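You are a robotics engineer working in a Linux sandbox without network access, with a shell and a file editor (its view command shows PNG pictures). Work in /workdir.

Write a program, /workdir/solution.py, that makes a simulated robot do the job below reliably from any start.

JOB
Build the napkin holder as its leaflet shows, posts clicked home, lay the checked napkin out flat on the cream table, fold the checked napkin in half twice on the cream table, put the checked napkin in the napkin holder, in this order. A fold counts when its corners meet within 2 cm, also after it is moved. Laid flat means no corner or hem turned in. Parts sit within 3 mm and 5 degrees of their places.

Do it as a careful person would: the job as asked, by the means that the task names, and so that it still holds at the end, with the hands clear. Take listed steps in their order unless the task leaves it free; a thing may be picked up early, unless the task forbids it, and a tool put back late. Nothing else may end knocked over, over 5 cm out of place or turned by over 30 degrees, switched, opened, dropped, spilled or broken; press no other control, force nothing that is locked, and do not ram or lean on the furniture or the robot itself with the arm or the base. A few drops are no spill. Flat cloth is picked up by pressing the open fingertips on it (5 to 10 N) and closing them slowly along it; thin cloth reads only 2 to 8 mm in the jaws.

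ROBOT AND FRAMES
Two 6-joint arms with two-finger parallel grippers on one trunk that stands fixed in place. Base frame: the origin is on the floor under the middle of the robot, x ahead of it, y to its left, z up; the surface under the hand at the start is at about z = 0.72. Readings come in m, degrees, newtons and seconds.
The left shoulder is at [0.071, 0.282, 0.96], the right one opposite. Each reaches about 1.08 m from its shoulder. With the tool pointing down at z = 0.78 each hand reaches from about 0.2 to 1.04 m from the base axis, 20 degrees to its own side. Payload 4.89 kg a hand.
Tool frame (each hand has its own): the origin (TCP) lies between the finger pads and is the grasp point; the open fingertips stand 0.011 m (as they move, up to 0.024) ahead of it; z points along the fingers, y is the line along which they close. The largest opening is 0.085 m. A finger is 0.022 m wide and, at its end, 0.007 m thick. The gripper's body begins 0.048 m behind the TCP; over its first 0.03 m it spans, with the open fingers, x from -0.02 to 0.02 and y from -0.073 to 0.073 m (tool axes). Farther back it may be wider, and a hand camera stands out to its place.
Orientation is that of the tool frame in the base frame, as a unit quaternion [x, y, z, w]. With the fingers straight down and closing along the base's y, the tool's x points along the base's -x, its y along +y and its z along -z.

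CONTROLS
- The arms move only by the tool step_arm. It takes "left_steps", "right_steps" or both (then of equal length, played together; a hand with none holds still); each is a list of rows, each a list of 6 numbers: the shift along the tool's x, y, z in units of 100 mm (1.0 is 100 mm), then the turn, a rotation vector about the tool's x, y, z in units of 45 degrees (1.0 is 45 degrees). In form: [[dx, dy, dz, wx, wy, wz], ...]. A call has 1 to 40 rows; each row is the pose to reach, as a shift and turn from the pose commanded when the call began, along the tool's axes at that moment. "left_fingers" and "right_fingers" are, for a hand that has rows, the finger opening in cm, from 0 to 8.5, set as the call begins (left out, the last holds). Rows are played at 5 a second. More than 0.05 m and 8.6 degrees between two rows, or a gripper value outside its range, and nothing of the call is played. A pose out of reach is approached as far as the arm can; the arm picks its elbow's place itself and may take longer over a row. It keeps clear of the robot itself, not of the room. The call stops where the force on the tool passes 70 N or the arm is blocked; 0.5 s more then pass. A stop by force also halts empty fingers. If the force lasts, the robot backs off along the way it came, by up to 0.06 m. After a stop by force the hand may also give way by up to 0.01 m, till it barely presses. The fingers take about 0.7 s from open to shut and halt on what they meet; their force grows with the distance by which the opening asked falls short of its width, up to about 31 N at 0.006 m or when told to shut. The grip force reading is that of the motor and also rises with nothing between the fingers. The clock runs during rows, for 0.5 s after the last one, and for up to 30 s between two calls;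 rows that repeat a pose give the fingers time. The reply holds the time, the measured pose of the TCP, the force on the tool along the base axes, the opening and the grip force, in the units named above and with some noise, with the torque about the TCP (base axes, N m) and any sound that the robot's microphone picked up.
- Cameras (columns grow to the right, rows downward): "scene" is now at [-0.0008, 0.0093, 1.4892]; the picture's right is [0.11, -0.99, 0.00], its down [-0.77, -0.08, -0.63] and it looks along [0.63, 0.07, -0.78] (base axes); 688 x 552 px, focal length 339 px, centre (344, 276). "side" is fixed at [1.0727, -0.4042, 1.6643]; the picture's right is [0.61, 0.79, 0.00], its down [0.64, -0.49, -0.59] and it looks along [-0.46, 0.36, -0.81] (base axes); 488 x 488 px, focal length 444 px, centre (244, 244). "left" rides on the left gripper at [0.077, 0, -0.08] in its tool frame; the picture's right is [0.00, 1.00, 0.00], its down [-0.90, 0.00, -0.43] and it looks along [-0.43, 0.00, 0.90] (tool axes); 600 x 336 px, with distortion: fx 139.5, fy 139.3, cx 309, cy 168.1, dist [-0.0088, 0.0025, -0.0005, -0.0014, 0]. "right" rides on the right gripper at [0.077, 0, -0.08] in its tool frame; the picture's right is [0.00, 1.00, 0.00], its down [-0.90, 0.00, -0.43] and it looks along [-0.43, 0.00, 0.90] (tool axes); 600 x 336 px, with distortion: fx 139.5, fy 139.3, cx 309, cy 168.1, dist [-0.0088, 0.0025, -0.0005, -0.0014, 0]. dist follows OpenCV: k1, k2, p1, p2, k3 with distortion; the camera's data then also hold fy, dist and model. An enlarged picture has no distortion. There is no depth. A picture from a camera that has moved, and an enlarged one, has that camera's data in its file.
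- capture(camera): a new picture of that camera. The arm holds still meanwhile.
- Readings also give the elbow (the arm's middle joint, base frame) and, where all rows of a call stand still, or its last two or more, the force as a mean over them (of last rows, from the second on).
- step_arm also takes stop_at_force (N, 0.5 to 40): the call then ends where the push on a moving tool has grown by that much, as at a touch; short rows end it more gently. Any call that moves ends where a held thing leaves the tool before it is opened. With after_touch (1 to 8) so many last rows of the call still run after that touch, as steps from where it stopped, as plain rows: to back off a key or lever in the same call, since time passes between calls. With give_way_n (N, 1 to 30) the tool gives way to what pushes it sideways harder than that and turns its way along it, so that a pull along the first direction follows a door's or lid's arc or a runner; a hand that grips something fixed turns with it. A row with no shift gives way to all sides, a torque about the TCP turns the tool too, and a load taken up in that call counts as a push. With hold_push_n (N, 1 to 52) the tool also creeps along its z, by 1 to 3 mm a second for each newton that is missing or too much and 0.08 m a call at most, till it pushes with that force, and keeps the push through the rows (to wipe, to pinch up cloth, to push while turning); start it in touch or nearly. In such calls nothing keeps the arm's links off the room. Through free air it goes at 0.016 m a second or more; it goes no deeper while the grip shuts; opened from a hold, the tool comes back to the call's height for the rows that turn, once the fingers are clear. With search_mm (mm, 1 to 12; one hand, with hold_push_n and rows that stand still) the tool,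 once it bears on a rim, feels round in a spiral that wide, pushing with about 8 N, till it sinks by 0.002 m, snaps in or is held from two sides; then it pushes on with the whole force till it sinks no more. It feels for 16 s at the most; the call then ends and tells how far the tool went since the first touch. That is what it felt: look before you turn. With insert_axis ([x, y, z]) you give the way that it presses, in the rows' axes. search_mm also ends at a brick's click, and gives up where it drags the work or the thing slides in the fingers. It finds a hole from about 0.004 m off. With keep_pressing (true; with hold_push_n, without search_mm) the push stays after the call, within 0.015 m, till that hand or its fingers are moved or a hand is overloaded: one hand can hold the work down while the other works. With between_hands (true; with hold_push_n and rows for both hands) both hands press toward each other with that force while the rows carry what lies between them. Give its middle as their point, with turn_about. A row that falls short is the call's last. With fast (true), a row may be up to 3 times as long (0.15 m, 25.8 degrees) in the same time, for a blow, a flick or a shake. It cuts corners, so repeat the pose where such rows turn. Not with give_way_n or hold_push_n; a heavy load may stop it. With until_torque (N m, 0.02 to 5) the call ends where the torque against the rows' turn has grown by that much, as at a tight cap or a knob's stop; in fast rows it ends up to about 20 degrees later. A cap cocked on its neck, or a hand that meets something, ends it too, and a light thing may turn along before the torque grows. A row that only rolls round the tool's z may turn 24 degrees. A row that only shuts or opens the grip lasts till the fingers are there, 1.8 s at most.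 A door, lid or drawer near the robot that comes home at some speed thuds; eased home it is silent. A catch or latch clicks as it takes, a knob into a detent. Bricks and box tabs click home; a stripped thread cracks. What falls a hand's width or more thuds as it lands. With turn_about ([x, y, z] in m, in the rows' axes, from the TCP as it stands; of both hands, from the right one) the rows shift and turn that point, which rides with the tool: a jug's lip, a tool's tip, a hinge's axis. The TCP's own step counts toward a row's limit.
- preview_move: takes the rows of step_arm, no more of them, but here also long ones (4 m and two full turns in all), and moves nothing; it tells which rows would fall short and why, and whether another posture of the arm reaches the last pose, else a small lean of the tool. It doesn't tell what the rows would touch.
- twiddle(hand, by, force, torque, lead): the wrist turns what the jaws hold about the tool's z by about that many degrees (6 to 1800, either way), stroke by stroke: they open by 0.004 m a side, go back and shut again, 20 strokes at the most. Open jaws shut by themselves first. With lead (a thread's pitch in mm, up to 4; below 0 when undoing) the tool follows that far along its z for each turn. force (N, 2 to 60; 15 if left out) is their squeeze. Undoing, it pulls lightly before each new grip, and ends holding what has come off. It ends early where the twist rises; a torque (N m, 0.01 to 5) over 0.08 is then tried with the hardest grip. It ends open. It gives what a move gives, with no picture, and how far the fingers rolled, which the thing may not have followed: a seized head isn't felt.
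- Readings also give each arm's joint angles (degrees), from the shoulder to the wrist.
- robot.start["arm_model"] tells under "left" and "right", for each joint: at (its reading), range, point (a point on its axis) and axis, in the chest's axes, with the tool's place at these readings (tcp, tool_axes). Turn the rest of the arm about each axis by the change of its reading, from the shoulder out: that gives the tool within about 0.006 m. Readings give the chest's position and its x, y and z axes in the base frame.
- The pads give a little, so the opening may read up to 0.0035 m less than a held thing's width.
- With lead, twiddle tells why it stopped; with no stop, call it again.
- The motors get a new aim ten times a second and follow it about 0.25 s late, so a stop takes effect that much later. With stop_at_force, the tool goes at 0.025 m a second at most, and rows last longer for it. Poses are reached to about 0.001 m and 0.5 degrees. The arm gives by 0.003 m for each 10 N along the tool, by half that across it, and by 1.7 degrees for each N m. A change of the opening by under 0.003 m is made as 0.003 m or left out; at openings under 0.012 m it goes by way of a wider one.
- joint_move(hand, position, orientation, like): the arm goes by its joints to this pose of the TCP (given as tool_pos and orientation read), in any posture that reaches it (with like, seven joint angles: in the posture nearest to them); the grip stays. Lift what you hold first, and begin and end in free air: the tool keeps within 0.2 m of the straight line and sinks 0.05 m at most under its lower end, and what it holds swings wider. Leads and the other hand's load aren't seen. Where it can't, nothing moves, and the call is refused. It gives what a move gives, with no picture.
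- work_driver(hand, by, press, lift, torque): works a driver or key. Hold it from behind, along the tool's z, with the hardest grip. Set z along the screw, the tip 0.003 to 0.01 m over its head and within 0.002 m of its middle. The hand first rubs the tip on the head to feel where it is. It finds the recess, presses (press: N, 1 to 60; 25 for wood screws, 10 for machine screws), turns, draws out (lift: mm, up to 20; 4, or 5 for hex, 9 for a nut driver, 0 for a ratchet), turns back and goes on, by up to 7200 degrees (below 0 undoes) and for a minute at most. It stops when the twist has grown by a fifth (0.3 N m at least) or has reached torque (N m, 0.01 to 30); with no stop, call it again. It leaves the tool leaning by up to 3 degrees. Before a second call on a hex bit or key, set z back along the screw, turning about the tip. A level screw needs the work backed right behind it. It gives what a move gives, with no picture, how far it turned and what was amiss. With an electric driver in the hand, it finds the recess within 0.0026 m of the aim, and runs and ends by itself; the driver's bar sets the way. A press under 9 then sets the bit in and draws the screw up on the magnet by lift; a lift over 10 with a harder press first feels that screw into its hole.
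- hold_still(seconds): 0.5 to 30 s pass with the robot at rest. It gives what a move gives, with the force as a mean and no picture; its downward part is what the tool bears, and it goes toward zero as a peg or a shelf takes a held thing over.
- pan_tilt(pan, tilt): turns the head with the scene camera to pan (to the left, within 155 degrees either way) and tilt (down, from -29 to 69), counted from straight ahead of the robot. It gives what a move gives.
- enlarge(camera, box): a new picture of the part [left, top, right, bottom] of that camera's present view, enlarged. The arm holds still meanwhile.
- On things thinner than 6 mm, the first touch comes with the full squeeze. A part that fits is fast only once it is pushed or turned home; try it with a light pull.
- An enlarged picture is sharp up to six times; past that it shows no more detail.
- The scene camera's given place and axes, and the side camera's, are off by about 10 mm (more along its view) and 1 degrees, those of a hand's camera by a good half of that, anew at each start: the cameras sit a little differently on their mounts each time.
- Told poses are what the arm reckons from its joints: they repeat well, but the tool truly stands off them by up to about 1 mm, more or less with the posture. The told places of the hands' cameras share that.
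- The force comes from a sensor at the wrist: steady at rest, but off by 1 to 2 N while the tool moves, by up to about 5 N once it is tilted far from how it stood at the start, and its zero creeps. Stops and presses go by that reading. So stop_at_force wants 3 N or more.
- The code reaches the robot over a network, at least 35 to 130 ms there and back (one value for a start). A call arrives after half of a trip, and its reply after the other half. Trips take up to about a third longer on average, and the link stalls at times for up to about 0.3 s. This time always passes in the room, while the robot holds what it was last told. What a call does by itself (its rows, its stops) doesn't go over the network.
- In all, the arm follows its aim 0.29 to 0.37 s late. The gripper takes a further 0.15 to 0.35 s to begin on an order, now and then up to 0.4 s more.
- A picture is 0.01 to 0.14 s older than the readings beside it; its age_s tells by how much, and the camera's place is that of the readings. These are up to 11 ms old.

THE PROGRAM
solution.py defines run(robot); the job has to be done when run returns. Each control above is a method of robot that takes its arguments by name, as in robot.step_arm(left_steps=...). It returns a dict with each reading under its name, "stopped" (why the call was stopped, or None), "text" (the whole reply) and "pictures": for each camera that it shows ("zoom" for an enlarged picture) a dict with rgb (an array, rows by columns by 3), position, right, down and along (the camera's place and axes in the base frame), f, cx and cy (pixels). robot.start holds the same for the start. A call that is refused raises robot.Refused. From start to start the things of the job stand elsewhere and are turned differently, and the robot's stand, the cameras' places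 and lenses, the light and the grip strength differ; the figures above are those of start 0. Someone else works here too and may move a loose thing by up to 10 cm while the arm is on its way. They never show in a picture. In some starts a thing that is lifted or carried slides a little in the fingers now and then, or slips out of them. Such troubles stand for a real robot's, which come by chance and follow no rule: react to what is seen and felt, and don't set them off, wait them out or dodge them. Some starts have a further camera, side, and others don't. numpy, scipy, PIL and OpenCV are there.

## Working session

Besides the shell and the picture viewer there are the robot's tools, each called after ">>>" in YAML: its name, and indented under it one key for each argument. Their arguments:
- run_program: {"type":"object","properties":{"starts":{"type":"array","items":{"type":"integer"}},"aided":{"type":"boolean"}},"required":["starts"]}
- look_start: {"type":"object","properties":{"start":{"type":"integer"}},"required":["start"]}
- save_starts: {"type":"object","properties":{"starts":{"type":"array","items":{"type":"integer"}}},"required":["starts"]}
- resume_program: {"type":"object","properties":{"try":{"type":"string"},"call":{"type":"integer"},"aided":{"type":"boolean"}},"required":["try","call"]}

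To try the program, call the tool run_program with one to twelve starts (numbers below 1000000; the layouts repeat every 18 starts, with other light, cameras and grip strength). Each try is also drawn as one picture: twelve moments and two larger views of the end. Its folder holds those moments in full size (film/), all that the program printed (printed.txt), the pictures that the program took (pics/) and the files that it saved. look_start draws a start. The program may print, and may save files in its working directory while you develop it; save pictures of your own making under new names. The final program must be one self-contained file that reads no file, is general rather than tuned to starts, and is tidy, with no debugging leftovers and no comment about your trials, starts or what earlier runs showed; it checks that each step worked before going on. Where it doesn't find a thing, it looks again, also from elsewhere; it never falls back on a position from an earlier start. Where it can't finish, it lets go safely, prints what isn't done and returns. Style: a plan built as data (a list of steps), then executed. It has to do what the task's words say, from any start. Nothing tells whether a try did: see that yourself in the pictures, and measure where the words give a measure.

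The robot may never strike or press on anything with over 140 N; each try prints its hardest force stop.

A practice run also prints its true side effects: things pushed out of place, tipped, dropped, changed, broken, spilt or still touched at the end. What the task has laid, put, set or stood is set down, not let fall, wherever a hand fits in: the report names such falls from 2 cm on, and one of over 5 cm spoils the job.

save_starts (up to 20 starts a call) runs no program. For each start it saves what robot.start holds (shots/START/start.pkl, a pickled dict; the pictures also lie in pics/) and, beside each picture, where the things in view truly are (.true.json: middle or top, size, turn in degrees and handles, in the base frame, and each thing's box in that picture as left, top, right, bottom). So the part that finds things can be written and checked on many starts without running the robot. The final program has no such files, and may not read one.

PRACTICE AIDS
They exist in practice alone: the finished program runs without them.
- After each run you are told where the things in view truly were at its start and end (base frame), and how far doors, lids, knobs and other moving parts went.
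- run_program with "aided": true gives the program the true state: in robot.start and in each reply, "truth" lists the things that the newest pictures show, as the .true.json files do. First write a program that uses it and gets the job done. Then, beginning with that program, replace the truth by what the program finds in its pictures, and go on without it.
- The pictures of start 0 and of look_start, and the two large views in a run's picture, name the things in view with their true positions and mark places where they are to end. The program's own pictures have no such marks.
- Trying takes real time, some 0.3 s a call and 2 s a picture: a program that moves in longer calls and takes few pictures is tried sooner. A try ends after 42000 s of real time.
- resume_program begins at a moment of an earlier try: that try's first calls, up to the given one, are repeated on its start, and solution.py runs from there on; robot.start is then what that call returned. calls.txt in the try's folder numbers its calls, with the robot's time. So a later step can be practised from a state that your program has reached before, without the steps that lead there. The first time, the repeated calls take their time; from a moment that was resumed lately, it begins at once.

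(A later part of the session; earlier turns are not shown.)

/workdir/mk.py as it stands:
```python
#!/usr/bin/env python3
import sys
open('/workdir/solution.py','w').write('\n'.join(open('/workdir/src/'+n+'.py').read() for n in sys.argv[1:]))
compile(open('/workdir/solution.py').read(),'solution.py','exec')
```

View /workdir/tmp/out.png

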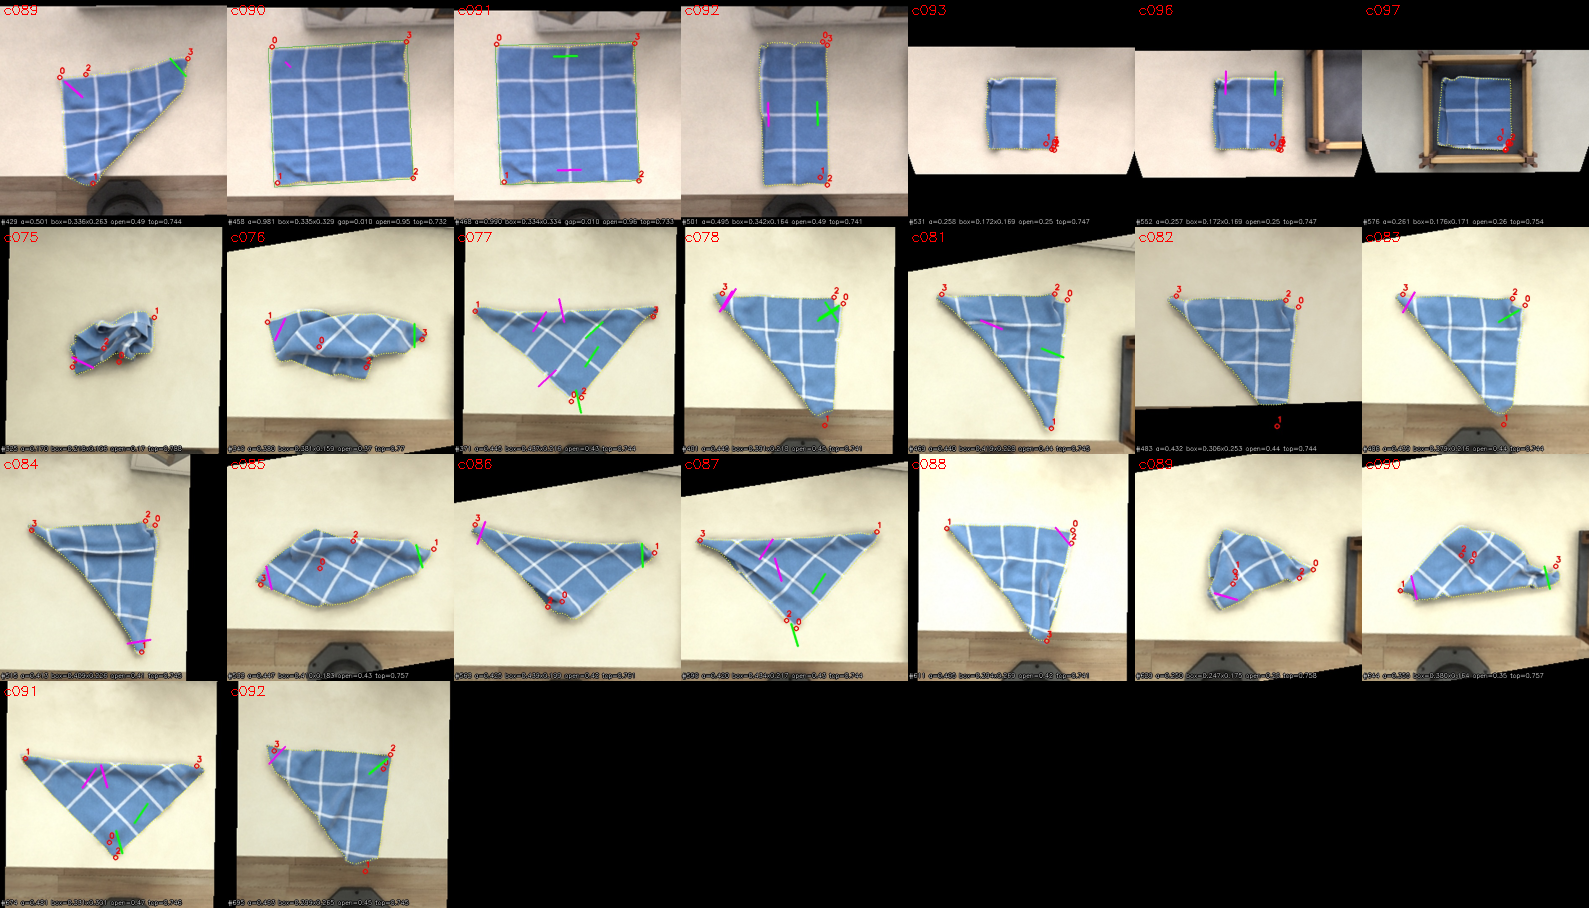

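```bash
cd /workdir && wc -l src/*.py && cat mkdev.sh
```

```text
   291 src/bench.py
   513 src/build.py
    74 src/cl0.py
    52 src/cl1.py
   542 src/cloth.py
   244 src/core.py
    50 src/d1.py
   148 src/dev.py
    82 src/dev0.py
    21 src/e1.py
    24 src/e10.py
    18 src/e11.py
    19 src/e12.py
    40 src/e13.py
    37 src/e14.py
    27 src/e15.py
    42 src/e16.py
    38 src/e17.py
    42 src/e18.py
    31 src/e19.py
    16 src/e2.py
    48 src/e20.py
    16 src/e21.py
    79 src/e22.py
     5 src/e23.py
    59 src/e24.py
    98 src/e25.py
   102 src/e26.py
    12 src/e27.py
    80 src/e28.py
     8 src/e29.py
    26 src/e3.py
    17 src/e4.py
    19 src/e5.py
    14 src/e6.py
    36 src/e7.py
    35 src/e8.py
    17 src/e9.py
    72 src/eye.py
    92 src/face.py
   158 src/find.py
   156 src/fit.py
   377 src/flat.py
   300 src/fold.py
   342 src/hands.py
    14 src/m1.py
    14 src/m2.py
    67 src/main.py
   154 src/outline.py
    75 src/page.py
    85 src/room.py
    47 src/rs.py
    20 src/x1.py
    11 src/x2.py
  5006 total
./mk.py core eye fit find outline bench build hands room flat fold dev main
```

```bash
cd /workdir && cat src/flat.py
```

```text
# ---------------------------------------------------------------- turning the napkin on the table

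def pivot(bench):
    """The place near the free spot where the napkin has most room to turn."""
    blocks = bench.blocks()[1:]
    return max((bench.spot + vec(-x, y, 0) for x, y in itertools.product((0, 0.02, 0.04), (0, 0.04, 0.08))),
               key=lambda place: min(leeway(place[None], blocks), 0.24) - 0.3 * norm(place - bench.spot))


def stroke_course(bench, tools, place, spin):
    return (swung(bench, tools, place, spin * share) for share in np.linspace(0, 1, 2 + int(abs(spin) / 15)))


def best_stroke(bench, depth, middle, place, angle):
    """The holds and tools with which both hands can turn the napkin by the largest share of the angle, and that share.
    `depth` tells how far points, counted from the napkin's middle, lie inside it."""
    blocks = bench.blocks()
    for strokes, radius, skew, closing in itertools.product((1, 2, 3, 4), (0.11, 0.08), (0, 20, -20, 40, -40, 60, -60), (0, 90)):
        spin = angle / strokes
        line = 90 - spin / 2 + skew
        offsets = np.outer((radius, -radius), direction(line))
        if abs(spin) / 2 + abs(skew) < 85 and depth(offsets).min() > 0.022 and inside(bench.table, middle + offsets).min() > 0.03:
            holds = {hand: Hold(middle + offset, direction(line + closing), STILL, NARROW) for hand, offset in zip(HANDS, offsets)}
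            for _, tools in takes(bench, holds):
                if passes(bench, tools, stroke_course(bench, tools, place, spin), blocks):
                    return holds, tools, spin
    raise Trouble("the hands cannot turn the napkin")


def turn_napkin(bench, napkin, place, angle):
    """Press both hands on the napkin, slide it to that place and turn it there, stroke by stroke."""
    middle, done = at_height(napkin.middle, TABLE), 0.0
    bench.turns += 1
    while middle is not place or abs(angle - done) > 1:
        holds, tools, spin = best_stroke(
            bench, lambda offsets: napkin.depth(napkin.middle + offsets @ turn(UP, done)), middle, place, angle - done)
        dbg_plan('turn', tools)
        note('plan turn', round(angle), round(spin), place[:2])
        hover(bench, tools, holds)
        press_on(bench, tools, PUSH)
        level = at_height(place, np.mean([fingertips(bench, hand)[2] for hand in HANDS]))
        glide(bench, list(stroke_course(bench, present(bench, HANDS), level, spin)), 0.07, hold_push_n=PUSH)
        move_hands(bench, [raised(present(bench, HANDS), 0.06)], 0.12)
        lift_off(bench, HANDS)
        middle, done, bench.napkin = place, done + spin, place
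        bench.hems = [turn(UP, spin) @ hem for hem in bench.hems]
        bench.trail = None if bench.trail is None else turn(UP, spin) @ bench.trail


# ---------------------------------------------------------------- laying the napkin out flat

LIGHT, NEARLY = 1.7, 0.87
Drape = collections.namedtuple("Drape", "drop span length width")
CONE, TRIANGLE, SQUARE = Drape(0.42, 0, 0.45, 0.18), Drape(0.235, 0.42, 0.25, 0.46), Drape(0.3, 0.29, SIDE, SIDE)
# The stops that draw the napkin onto the table, as (share of the way, share of the drop).
DRAWING = ((0.24, 0.93), (0.52, 0.62), (0.76, 0.35), (1, 0.11), (0.99, 0.02))
# A grasp with a `twist` can be had only once the napkin is turned by that angle.
Grasp = collections.namedtuple("Grasp", "cost shape holds front twist", defaults=(None,))
Landing = collections.namedtuple("Landing", "cost way centre run scraped")
Round = collections.namedtuple("Round", "cost grasp tools spin landing")


def beak_hold(tip, inset=0.028):
    """A pinch that folds the tip along its middle."""
    return Hold(tip.place - tip.out * inset, np.cross(UP, tip.out), STILL, 0.05)


def corner_hold(tip, inset=0.035):
    """A pinch in which the outer finger draws a corner inward."""
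    return Hold(tip.place - tip.out * inset, -tip.out, -tip.out * 0.023, 0.046)


def hem_grasps(bench, napkin, cost, holds, front):
    """The napkin hangs open from the two ends of a hem. They are taken as they lie or after the napkin is turned."""
    for pair in either_hand(*holds):
        yield Grasp(cost, SQUARE, pair, front)
    for way in (0, -90):
        twist, place = wrap(way - heading(front)), pivot(bench)
        spin = turn(UP, twist)
        moved = (hold._replace(point=place + spin @ (hold.point - napkin.middle), across=spin @ hold.across, drag=spin @ hold.drag)
                 for hold in holds)
        for pair in either_hand(*moved):
            yield Grasp(cost + 0.15 + abs(twist) / 1500 + 0.4 * bench.turns, SQUARE, pair, direction(way), twist)


def square_grasps(bench, napkin, stubborn):
    """What is turned in falls open if it hangs at the bottom, so the hem with the truest corners is taken. A corner that
    stays tucked under can be swept out once the napkin is laid on its other face."""
    corners, tips = napkin.corners, napkin.tips()
    inset = variant('inset', (0.035, 0.03))
    gaps = [norm(tip.place - corner) + max(0, abs(tip.angle - 100) - 12) / 1200 for tip, corner in zip(tips, corners)]
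    for k in range(4):
        if max(gaps[k], gaps[k - 1]) < 0.085:
            holds = [corner_hold(tip, inset) if tip.angle > 70 else beak_hold(tip) for tip in (tips[k], tips[k - 1])]
            cost, front = 16 * (gaps[k] + gaps[k - 1]), unit(corners[k] - corners[k - 3])
            yield from hem_grasps(bench, napkin, cost, holds, front)
            if stubborn and napkin.share > NEARLY:
                yield from hem_grasps(bench, napkin, cost - 1.5, holds, -front)


def triangle_grasps(bench, napkin, ends):
    """Where the napkin lies folded from corner to corner, its short sides are hems, and the upper of its two apexes is wanted.
    Which kind of pinch leaves the lower one behind depends on the weave, so they are tried in turn."""
    up = unit(np.cross(UP, ends[0].place - ends[1].place))
    up *= np.sign(up @ (napkin.middle - ends[0].place))
    apex = napkin.tip(up)
    hold = (corner_hold, beak_hold)[len(bench.missed) % 2](napkin.top_corner(apex))._replace(single=True)
    for end, far_end in (ends, ends[::-1]):
        side = apex.place - end.place
        if side @ up > 0.165 and apex.angle < 135 and 0.24 < norm(side) < 0.35:
            cost, front = 0.7 + 6 * abs(SIDE - norm(side)) + max(0, end.angle - 65) / 60, unit(np.cross(UP, side))
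            yield from hem_grasps(bench, napkin, cost, (hold, beak_hold(end)), front * np.sign(front @ (end.place - far_end.place)))


def chord_grasps(bench, napkin):
    """A cone has a corner at each end, and hung from these it becomes a triangle."""
    longest = max((direction(angle) for angle in range(0, 180, 10)), key=lambda way: np.ptp(napkin.rim @ way))
    ends = sorted((napkin.tip(way) for way in (longest, -longest)), key=lambda end: -end.place[1])
    chord = ends[0].place - ends[1].place
    if norm(chord) < 0.36:
        return []
    sides = list(triangle_grasps(bench, napkin, ends)) if 0.38 < napkin.share < 0.65 else []
    cost, holds = 1.9 + 8 * max(0, 0.42 - norm(chord)) + 0.8 * bool(sides), dict(zip(HANDS, map(beak_hold, ends)))
    return sides + [Grasp(cost, TRIANGLE, holds, unit(np.cross(UP, chord)) * sense) for sense in (1, -1)]


def within_walls(bench, hold):
    """The hold, moved off the holder's sides if it lies on the plate."""
    if not on_holder(bench, hold.point):
        return hold
    return hold._replace(point=apply(bench.holder, apply(np.linalg.inv(bench.holder), hold.point).clip(-0.04, 0.04)))


def cone_grasps(bench, napkin):
    """Hung from any tip, the napkin becomes a cone; if no tip can be had, its middle has to do. Where cones do not open
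    it, its layers have to be parted."""
    single = bench.rounds[-2:] == [CONE, CONE] and len(bench.missed) < 3
    knot = napkin.plan.places(np.argwhere(napkin.stripes).mean(0)) if napkin.stripes.any() else napkin.middle
    tips = {tuple(tip.place.round(2)): tip for tip in (napkin.tip(direction(angle)) for angle in range(0, 360, 10))}
    deepest = napkin.plan.places(np.unravel_index(napkin.depths.argmax(), napkin.depths.shape))
    for hand, tip in itertools.product(HANDS, tips.values()):
        free = norm(tip.place - knot) if bench.trail is None else (tip.place - napkin.middle) @ bench.trail
        yield Grasp(3.9 - 4 * min(free, 0.25) + max(0, tip.angle - 85) / 60, CONE, {hand: beak_hold(tip)._replace(single=single)}, tip.out)
    for hand, way in itertools.product(HANDS, (AHEAD, LEFT)):
        yield Grasp(8, CONE, {hand: within_walls(bench, beak_hold(Tip(deepest, way, 360), 0))}, way)


def unfolding_grasps(bench, napkin):
    """A folded napkin falls open when it is lifted by its top layer, on the side where its hems lie."""
    front = unit(sum(bench.hems))
    if len(bench.hems) == 1:
        tips = (napkin.tip(unit(front + np.cross(UP, front) * side)) for side in (1, -1))
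        return hem_grasps(bench, napkin, 0, [corner_hold(tip, 0.045)._replace(single=True) for tip in tips], front)
    tip, misses = napkin.tip(front), len(bench.missed)
    holds = corner_hold(tip), beak_hold(tip, 0.06), corner_hold(tip, 0.1), beak_hold(tip, 0.12)
    hold = within_walls(bench, holds[misses % 4])._replace(single=misses < 4)
    return [Grasp(0, CONE, {hand: hold}, front) for hand in HANDS]


def grasps_on(bench, napkin):
    """The ways to take the napkin, best first. What has been tried in vain since the last cone counts for less."""
    tried = list(itertools.takewhile(lambda shape: shape is not CONE, bench.rounds[::-1]))
    found = [*cone_grasps(bench, napkin), *chord_grasps(bench, napkin), *(unfolding_grasps(bench, napkin) if bench.hems else ()),
             *(square_grasps(bench, napkin, bench.nearly >= 2) if napkin.share > 0.56 else ())]

    def cost(grasp):
        missed = sum(shape is grasp.shape and (grasp.twist is not None or norm(hold.point - place) < 0.03)
                     for hold in grasp.holds.values() for shape, place in bench.missed)
        again = grasp.shape is SQUARE and tried[:1] == [SQUARE] and bench.trail is not None \
            and turn(UP, grasp.twist or 0) @ bench.trail @ grasp.front < -0.7
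        return (grasp.cost + 0.4 * missed + (1.3 * (napkin.share < 0.7) + 0.1 * again) * tried.count(grasp.shape)
                + 4 * (grasp.shape is not SQUARE and napkin.share > 0.75))

    def on_table(hold):
        return inside(bench.table, hold.point + np.outer((-0.03, 0.03), hold.across)).min() > 0.008

    return sorted((grasp._replace(cost=cost(grasp)) for grasp in found if all(map(on_table, grasp.holds.values()))),
                  key=lambda grasp: grasp.cost)


def landings(bench, shape):
    """Where and which way that shape could be drawn onto the table; over its edge is best, which scrapes the cloth smooth."""
    blocks = bench.blocks()[1:]
    for angle, x, y, drag in itertools.product(range(0, 360, 30), (0, -0.04, 0.04), (0, 0.07, 0.14), (0.17, 0.13, 0.09, 0.05, 0.01)):
        way, centre, run = direction(angle), bench.spot + vec(x, y, 0), shape.length / 2 + drag
        foot, rim = rim_of(centre - way * run, way, 0, shape.width), rim_of(centre, way, shape.length, shape.width)
        overhang = -inside(bench.table, foot)
        scraped = bool(overhang.min() > 0.015)
        if (drag < 0.1 or scraped and shape is SQUARE) and (shape is not CONE or overhang.max() < 0) \
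                and clearance(bench, rim, blocks) > 0.005 and leeway(foot, blocks) > 0.015:
            askew = abs(wrap(angle, 90)) / 300 if shape is SQUARE else abs(wrap(angle - 90 * (shape is CONE), 180)) / 100
            yield Landing(1.2 * norm(centre - bench.spot) + max(3 * (0.09 - drag), (drag - 0.09) / 2) + askew
                          + (0.35 if shape is SQUARE else 0.15) * (not scraped) + 5 * max(0, 0.07 - leeway(rim, blocks)),
                          way, centre, run, scraped)


def course(bench, plan, tools, spread=0.0):
    """The stops that hang the napkin up and those that draw it onto the table."""
    shape, (_, way, centre, run, scraped) = plan.grasp.shape, plan.landing
    start, hang = held_line(tools)[0], centre - way * run
    top, length = max(0.33, shape.drop + 0.075), run + shape.length / 2 - 0.035
    lifting = (swung(bench, tools, start + along * (hang - start) + UP * z * top, plan.spin * spun, spread=-0.006)
               for along, z, spun in ((0.02, 0.18, 0), (0.1, 0.5, 0.1), (0.35, 0.85, 0.4), (0.7, 1, 0.75), (1, 1, 1)))
    laying = (swung(bench, tools, hang + way * along * length + UP * z * shape.drop, plan.spin, spread=spread)
              for along, z in ((0, 1.13),) + ((0, 0.88),) * scraped + DRAWING)
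    return lifting, laying


def feasible(bench, plan, start, stops, blocks):
    """Can the hands pass the stops and then open on the table?"""
    stops, kept = itertools.tee(stops)
    if not passes(bench, start, stops, blocks):
        return False
    ends = {hand: shifted(tool, ironing(tool, plan.landing.centre)) for hand, tool in list(kept)[-1].items()}
    return all(bench.room(hand, tool, IRON, blocks[1:]) > 0 for tools in (ends, withdrawn(ends)) for hand, tool in tools.items())


def rounds_for(bench, grasp, places):
    """All the rounds that begin with that grasp, feasible or not."""
    for (cost, tools), landing in itertools.product(takes(bench, grasp.holds), places):
        spin = wrap(heading(landing.way) - heading(grasp.front))
        if abs(spin) < (180 if len(tools) == 1 else 115 if grasp.twist is None else 5):
            yield Round(grasp.cost + 0.1 * cost + landing.cost + abs(spin) / 700, grasp, tools, spin, landing)


def best_round(bench, napkin):
    """The cheapest round that the arms can do."""
    blocks, best = bench.blocks(), None
    places = {shape: list(landings(bench, shape)) for shape in (CONE, TRIANGLE, SQUARE)}
    for grasp in grasps_on(bench, napkin):
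        limit = np.inf if best is None else best.cost
        if grasp.cost > limit:
            break
        for plan in sorted((plan for plan in rounds_for(bench, grasp, places[grasp.shape]) if plan.cost < limit), key=lambda plan: plan.cost):
            tools = dragged(plan.tools, grasp.holds)
            if feasible(bench, plan, tools, itertools.chain(*course(bench, plan, tools, 0.01)), blocks):
                best = plan
                break
    if best is None:
        raise Trouble("no hand reaches the napkin")
    return best


def catch(bench, napkin, hand, tool, hold):
    """Pinch with one hand, with a wider bite each time that the cloth does not buckle; tells whether it has what it wants."""
    inward = unit(at_height(napkin.middle - hold.point, 0))
    for wider in (0, 0.01, 0.02):
        bite = hold.bite + wider
        start = shifted(tool, inward * wider / 2 + tool[:3, 2] * (tip_reach(hold.bite) - tip_reach(bite)))
        if wider:
            glide(bench, [raised({hand: start}, 0.07)], 0.12, fingers=bite)
        caught = pinch(bench, {hand: start}, {hand: hold._replace(drag=hold.drag * bite / hold.bite)},
                       LIGHT if hold.single and not wider else PUSH)
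        if caught and not (hold.single and bench.rig.opening(hand) > TWO_LAYERS):
            return True
        iron_out(bench, [hand], napkin.middle)
        if caught:
            break
    return False


def take_up(bench, napkin, plan):
    shape, holds = plan.grasp.shape, plan.grasp.holds
    hover(bench, plan.tools, holds)
    for hand in sorted(holds, key=lambda hand: not holds[hand].single):
        if not catch(bench, napkin, hand, plan.tools[hand], holds[hand]):
            bench.missed.append((shape, holds[hand].point))
            if bench.pinches:
                iron_out(bench, bench.pinches, napkin.middle)
            raise Trouble("the fingers did not catch the cloth as they should")
    bench.missed, bench.hems, bench.turns = [], [], 0
    bench.rounds.append(shape)
    bench.flipped = shape is SQUARE and (held_line(plan.tools)[0] - napkin.middle) @ plan.grasp.front < 0
    bench.nearly *= not bench.flipped
    return present(bench, plan.tools)


def spread_out(bench, napkin, plan):
    """One round: pinch the napkin up, let it hang, taut if from two hands, and draw it onto the table."""
    shape, landing = plan.grasp.shape, plan.landing
    dbg_round(plan)
    tools, spread = take_up(bench, napkin, plan), 0.0
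    carry(bench, list(course(bench, plan, tools)[0]), 0.2)
    if len(tools) == 2:
        slack = max(0.01, shape.span / 2 - norm(held_line(tools)[1]))
        most = next((most for most in (slack, slack / 2) if feasible(
            bench, plan, present(bench, tools), course(bench, plan, tools, most)[1], bench.blocks())), 0.01)
        spread = draw_taut(bench, most + 0.008) - 0.008
        dbg_hang(bench)
    bench.napkin, bench.trail = landing.centre, -landing.way
    carry(bench, list(course(bench, plan, tools, spread)[1]), 0.16)
    dbg_hands(bench, 'laid', list(tools) if shape is SQUARE else [])
    iron_out(bench, list(tools), landing.centre)
    lift_off(bench, tools)


def sweeps(bench, napkin):
    """Holds for the places where the cloth falls short of its square: one fingertip holds it down while the other strokes
    outward over what is turned in. Much that is missing lies underneath, and would only be creased, unless the napkin has
    just been turned over."""
    gaps, points, holds = napkin.gaps(), [], []
    faults = [gap for gap, blunt in zip(gaps, napkin.bluntness()) if gap[0] > 0.007 and blunt + gap[0] / 3 > 0.006]
    for gap, point, out in sorted(faults + [gap for gap in gaps[4:] if gap[0] > 0.012], key=lambda gap: -gap[0]):
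        ray = point - np.outer(np.arange(np.clip(2 * gap + 0.012, 0.068, 0.13), 0.2, 0.002) - NARROW / 2, out)
        start = ray[np.argmax(napkin.depth(ray) > 0.015)]
        worthwhile = gap < 0.036 and napkin.share > 0.9 or bench.flipped and (point - napkin.middle) @ bench.trail > 0
        if all(norm(point - taken) > 0.07 for taken in points):
            points.append(point)
            if worthwhile and inside(bench.table, point) > 0:
                holds.append(Hold(start, out, out * (WIDE - NARROW) / 2, NARROW, WIDE))
    return holds[:6]


def pulls(bench, napkin):
    """If the napkin lies askew, the turn in which both hands draw its shorter diagonal out."""
    short, long = sorted(napkin.corners[:2] - napkin.corners[2:], key=norm)
    skew, centre = norm(long) - norm(short), napkin.corners.mean(0)
    holds = [Hold(centre + out * 0.13, np.cross(UP, out), out * (skew / 4 + 0.002), NARROW, NARROW) for out in (unit(short), -unit(short))]
    note('skew', round(skew, 3))
    return [option[1:] for option in two_handed(bench, holds)[:1]] if skew > 0.02 and napkin.share > 0.92 else []


def well_placed(bench, napkin):
    return inside(bench.table, napkin.corners).min() > 0.003 and not (napkin.flat and first_fold(bench, napkin) is None)


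def smooth(bench, napkin):
    """Sweep out what is turned in and pull the napkin square, for as long as that helps."""
    before = np.inf
    while napkin.share > (0.78 if bench.flipped else 0.9):
        note('blunt', (1000 * napkin.bluntness()).round(), napkin.flat, 'flipped' * bool(bench.flipped))
        if napkin.share > 0.9 and not well_placed(bench, napkin):
            turn_napkin(bench, napkin, bench.spot + napkin.middle - napkin.corners.mean(0),
                        -wrap(heading(napkin.corners[0] - napkin.corners[1]), 90))
            napkin, bench.turns = see_napkin(bench), 0
        missing, holds, pull = sum(max(0, gap) for gap, _, _ in napkin.gaps()), sweeps(bench, napkin), pulls(bench, napkin)
        if not holds + pull or missing > 0.8 * before:
            break
        for share, tools in itertools.chain(shared_out(bench, holds), pull):
            dbg_plan('sweep', tools)
            hover(bench, tools, share)
            press_on(bench, tools, PUSH)
            move_hands(bench, [dragged(present(bench, tools), share)], 0.015,
                       fingers=max(hold.end for hold in share.values()), hold_push_n=PUSH)
            move_hands(bench, [raised(present(bench, tools), 0.06)], 0.12)
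            lift_off(bench, tools)
        napkin, before = see_napkin(bench), missing
        if napkin.flat and napkin.share > 0.975 and well_placed(bench, napkin):
            break
    bench.nearly += napkin.share > NEARLY
    return napkin


def lay_flat(bench):
    """Spread and smooth the napkin, round by round, till its whole square shows within reach."""
    bench.rounds, bench.missed, bench.turns, bench.nearly, smoothed = [], [], 0, 0, None
    for _ in range(40):
        dbg_cap()
        try:
            napkin = last_seen(bench)
            if smoothed != len(bench.rounds):
                smoothed = len(bench.rounds)
                napkin = smooth(bench, napkin)
            if napkin.flat and well_placed(bench, napkin):
                bench.seen, bench.hems, bench.missed, bench.flipped = napkin, [], [], False
                return
            plan = best_round(bench, napkin)
            if plan.grasp.twist is None:
                spread_out(bench, napkin, plan)
            else:
                turn_napkin(bench, napkin, pivot(bench), plan.grasp.twist)
        except Trouble as trouble:
            note('TROUBLE', trouble)
            free_hands(bench)
    raise Trouble("the napkin does not come flat")
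```

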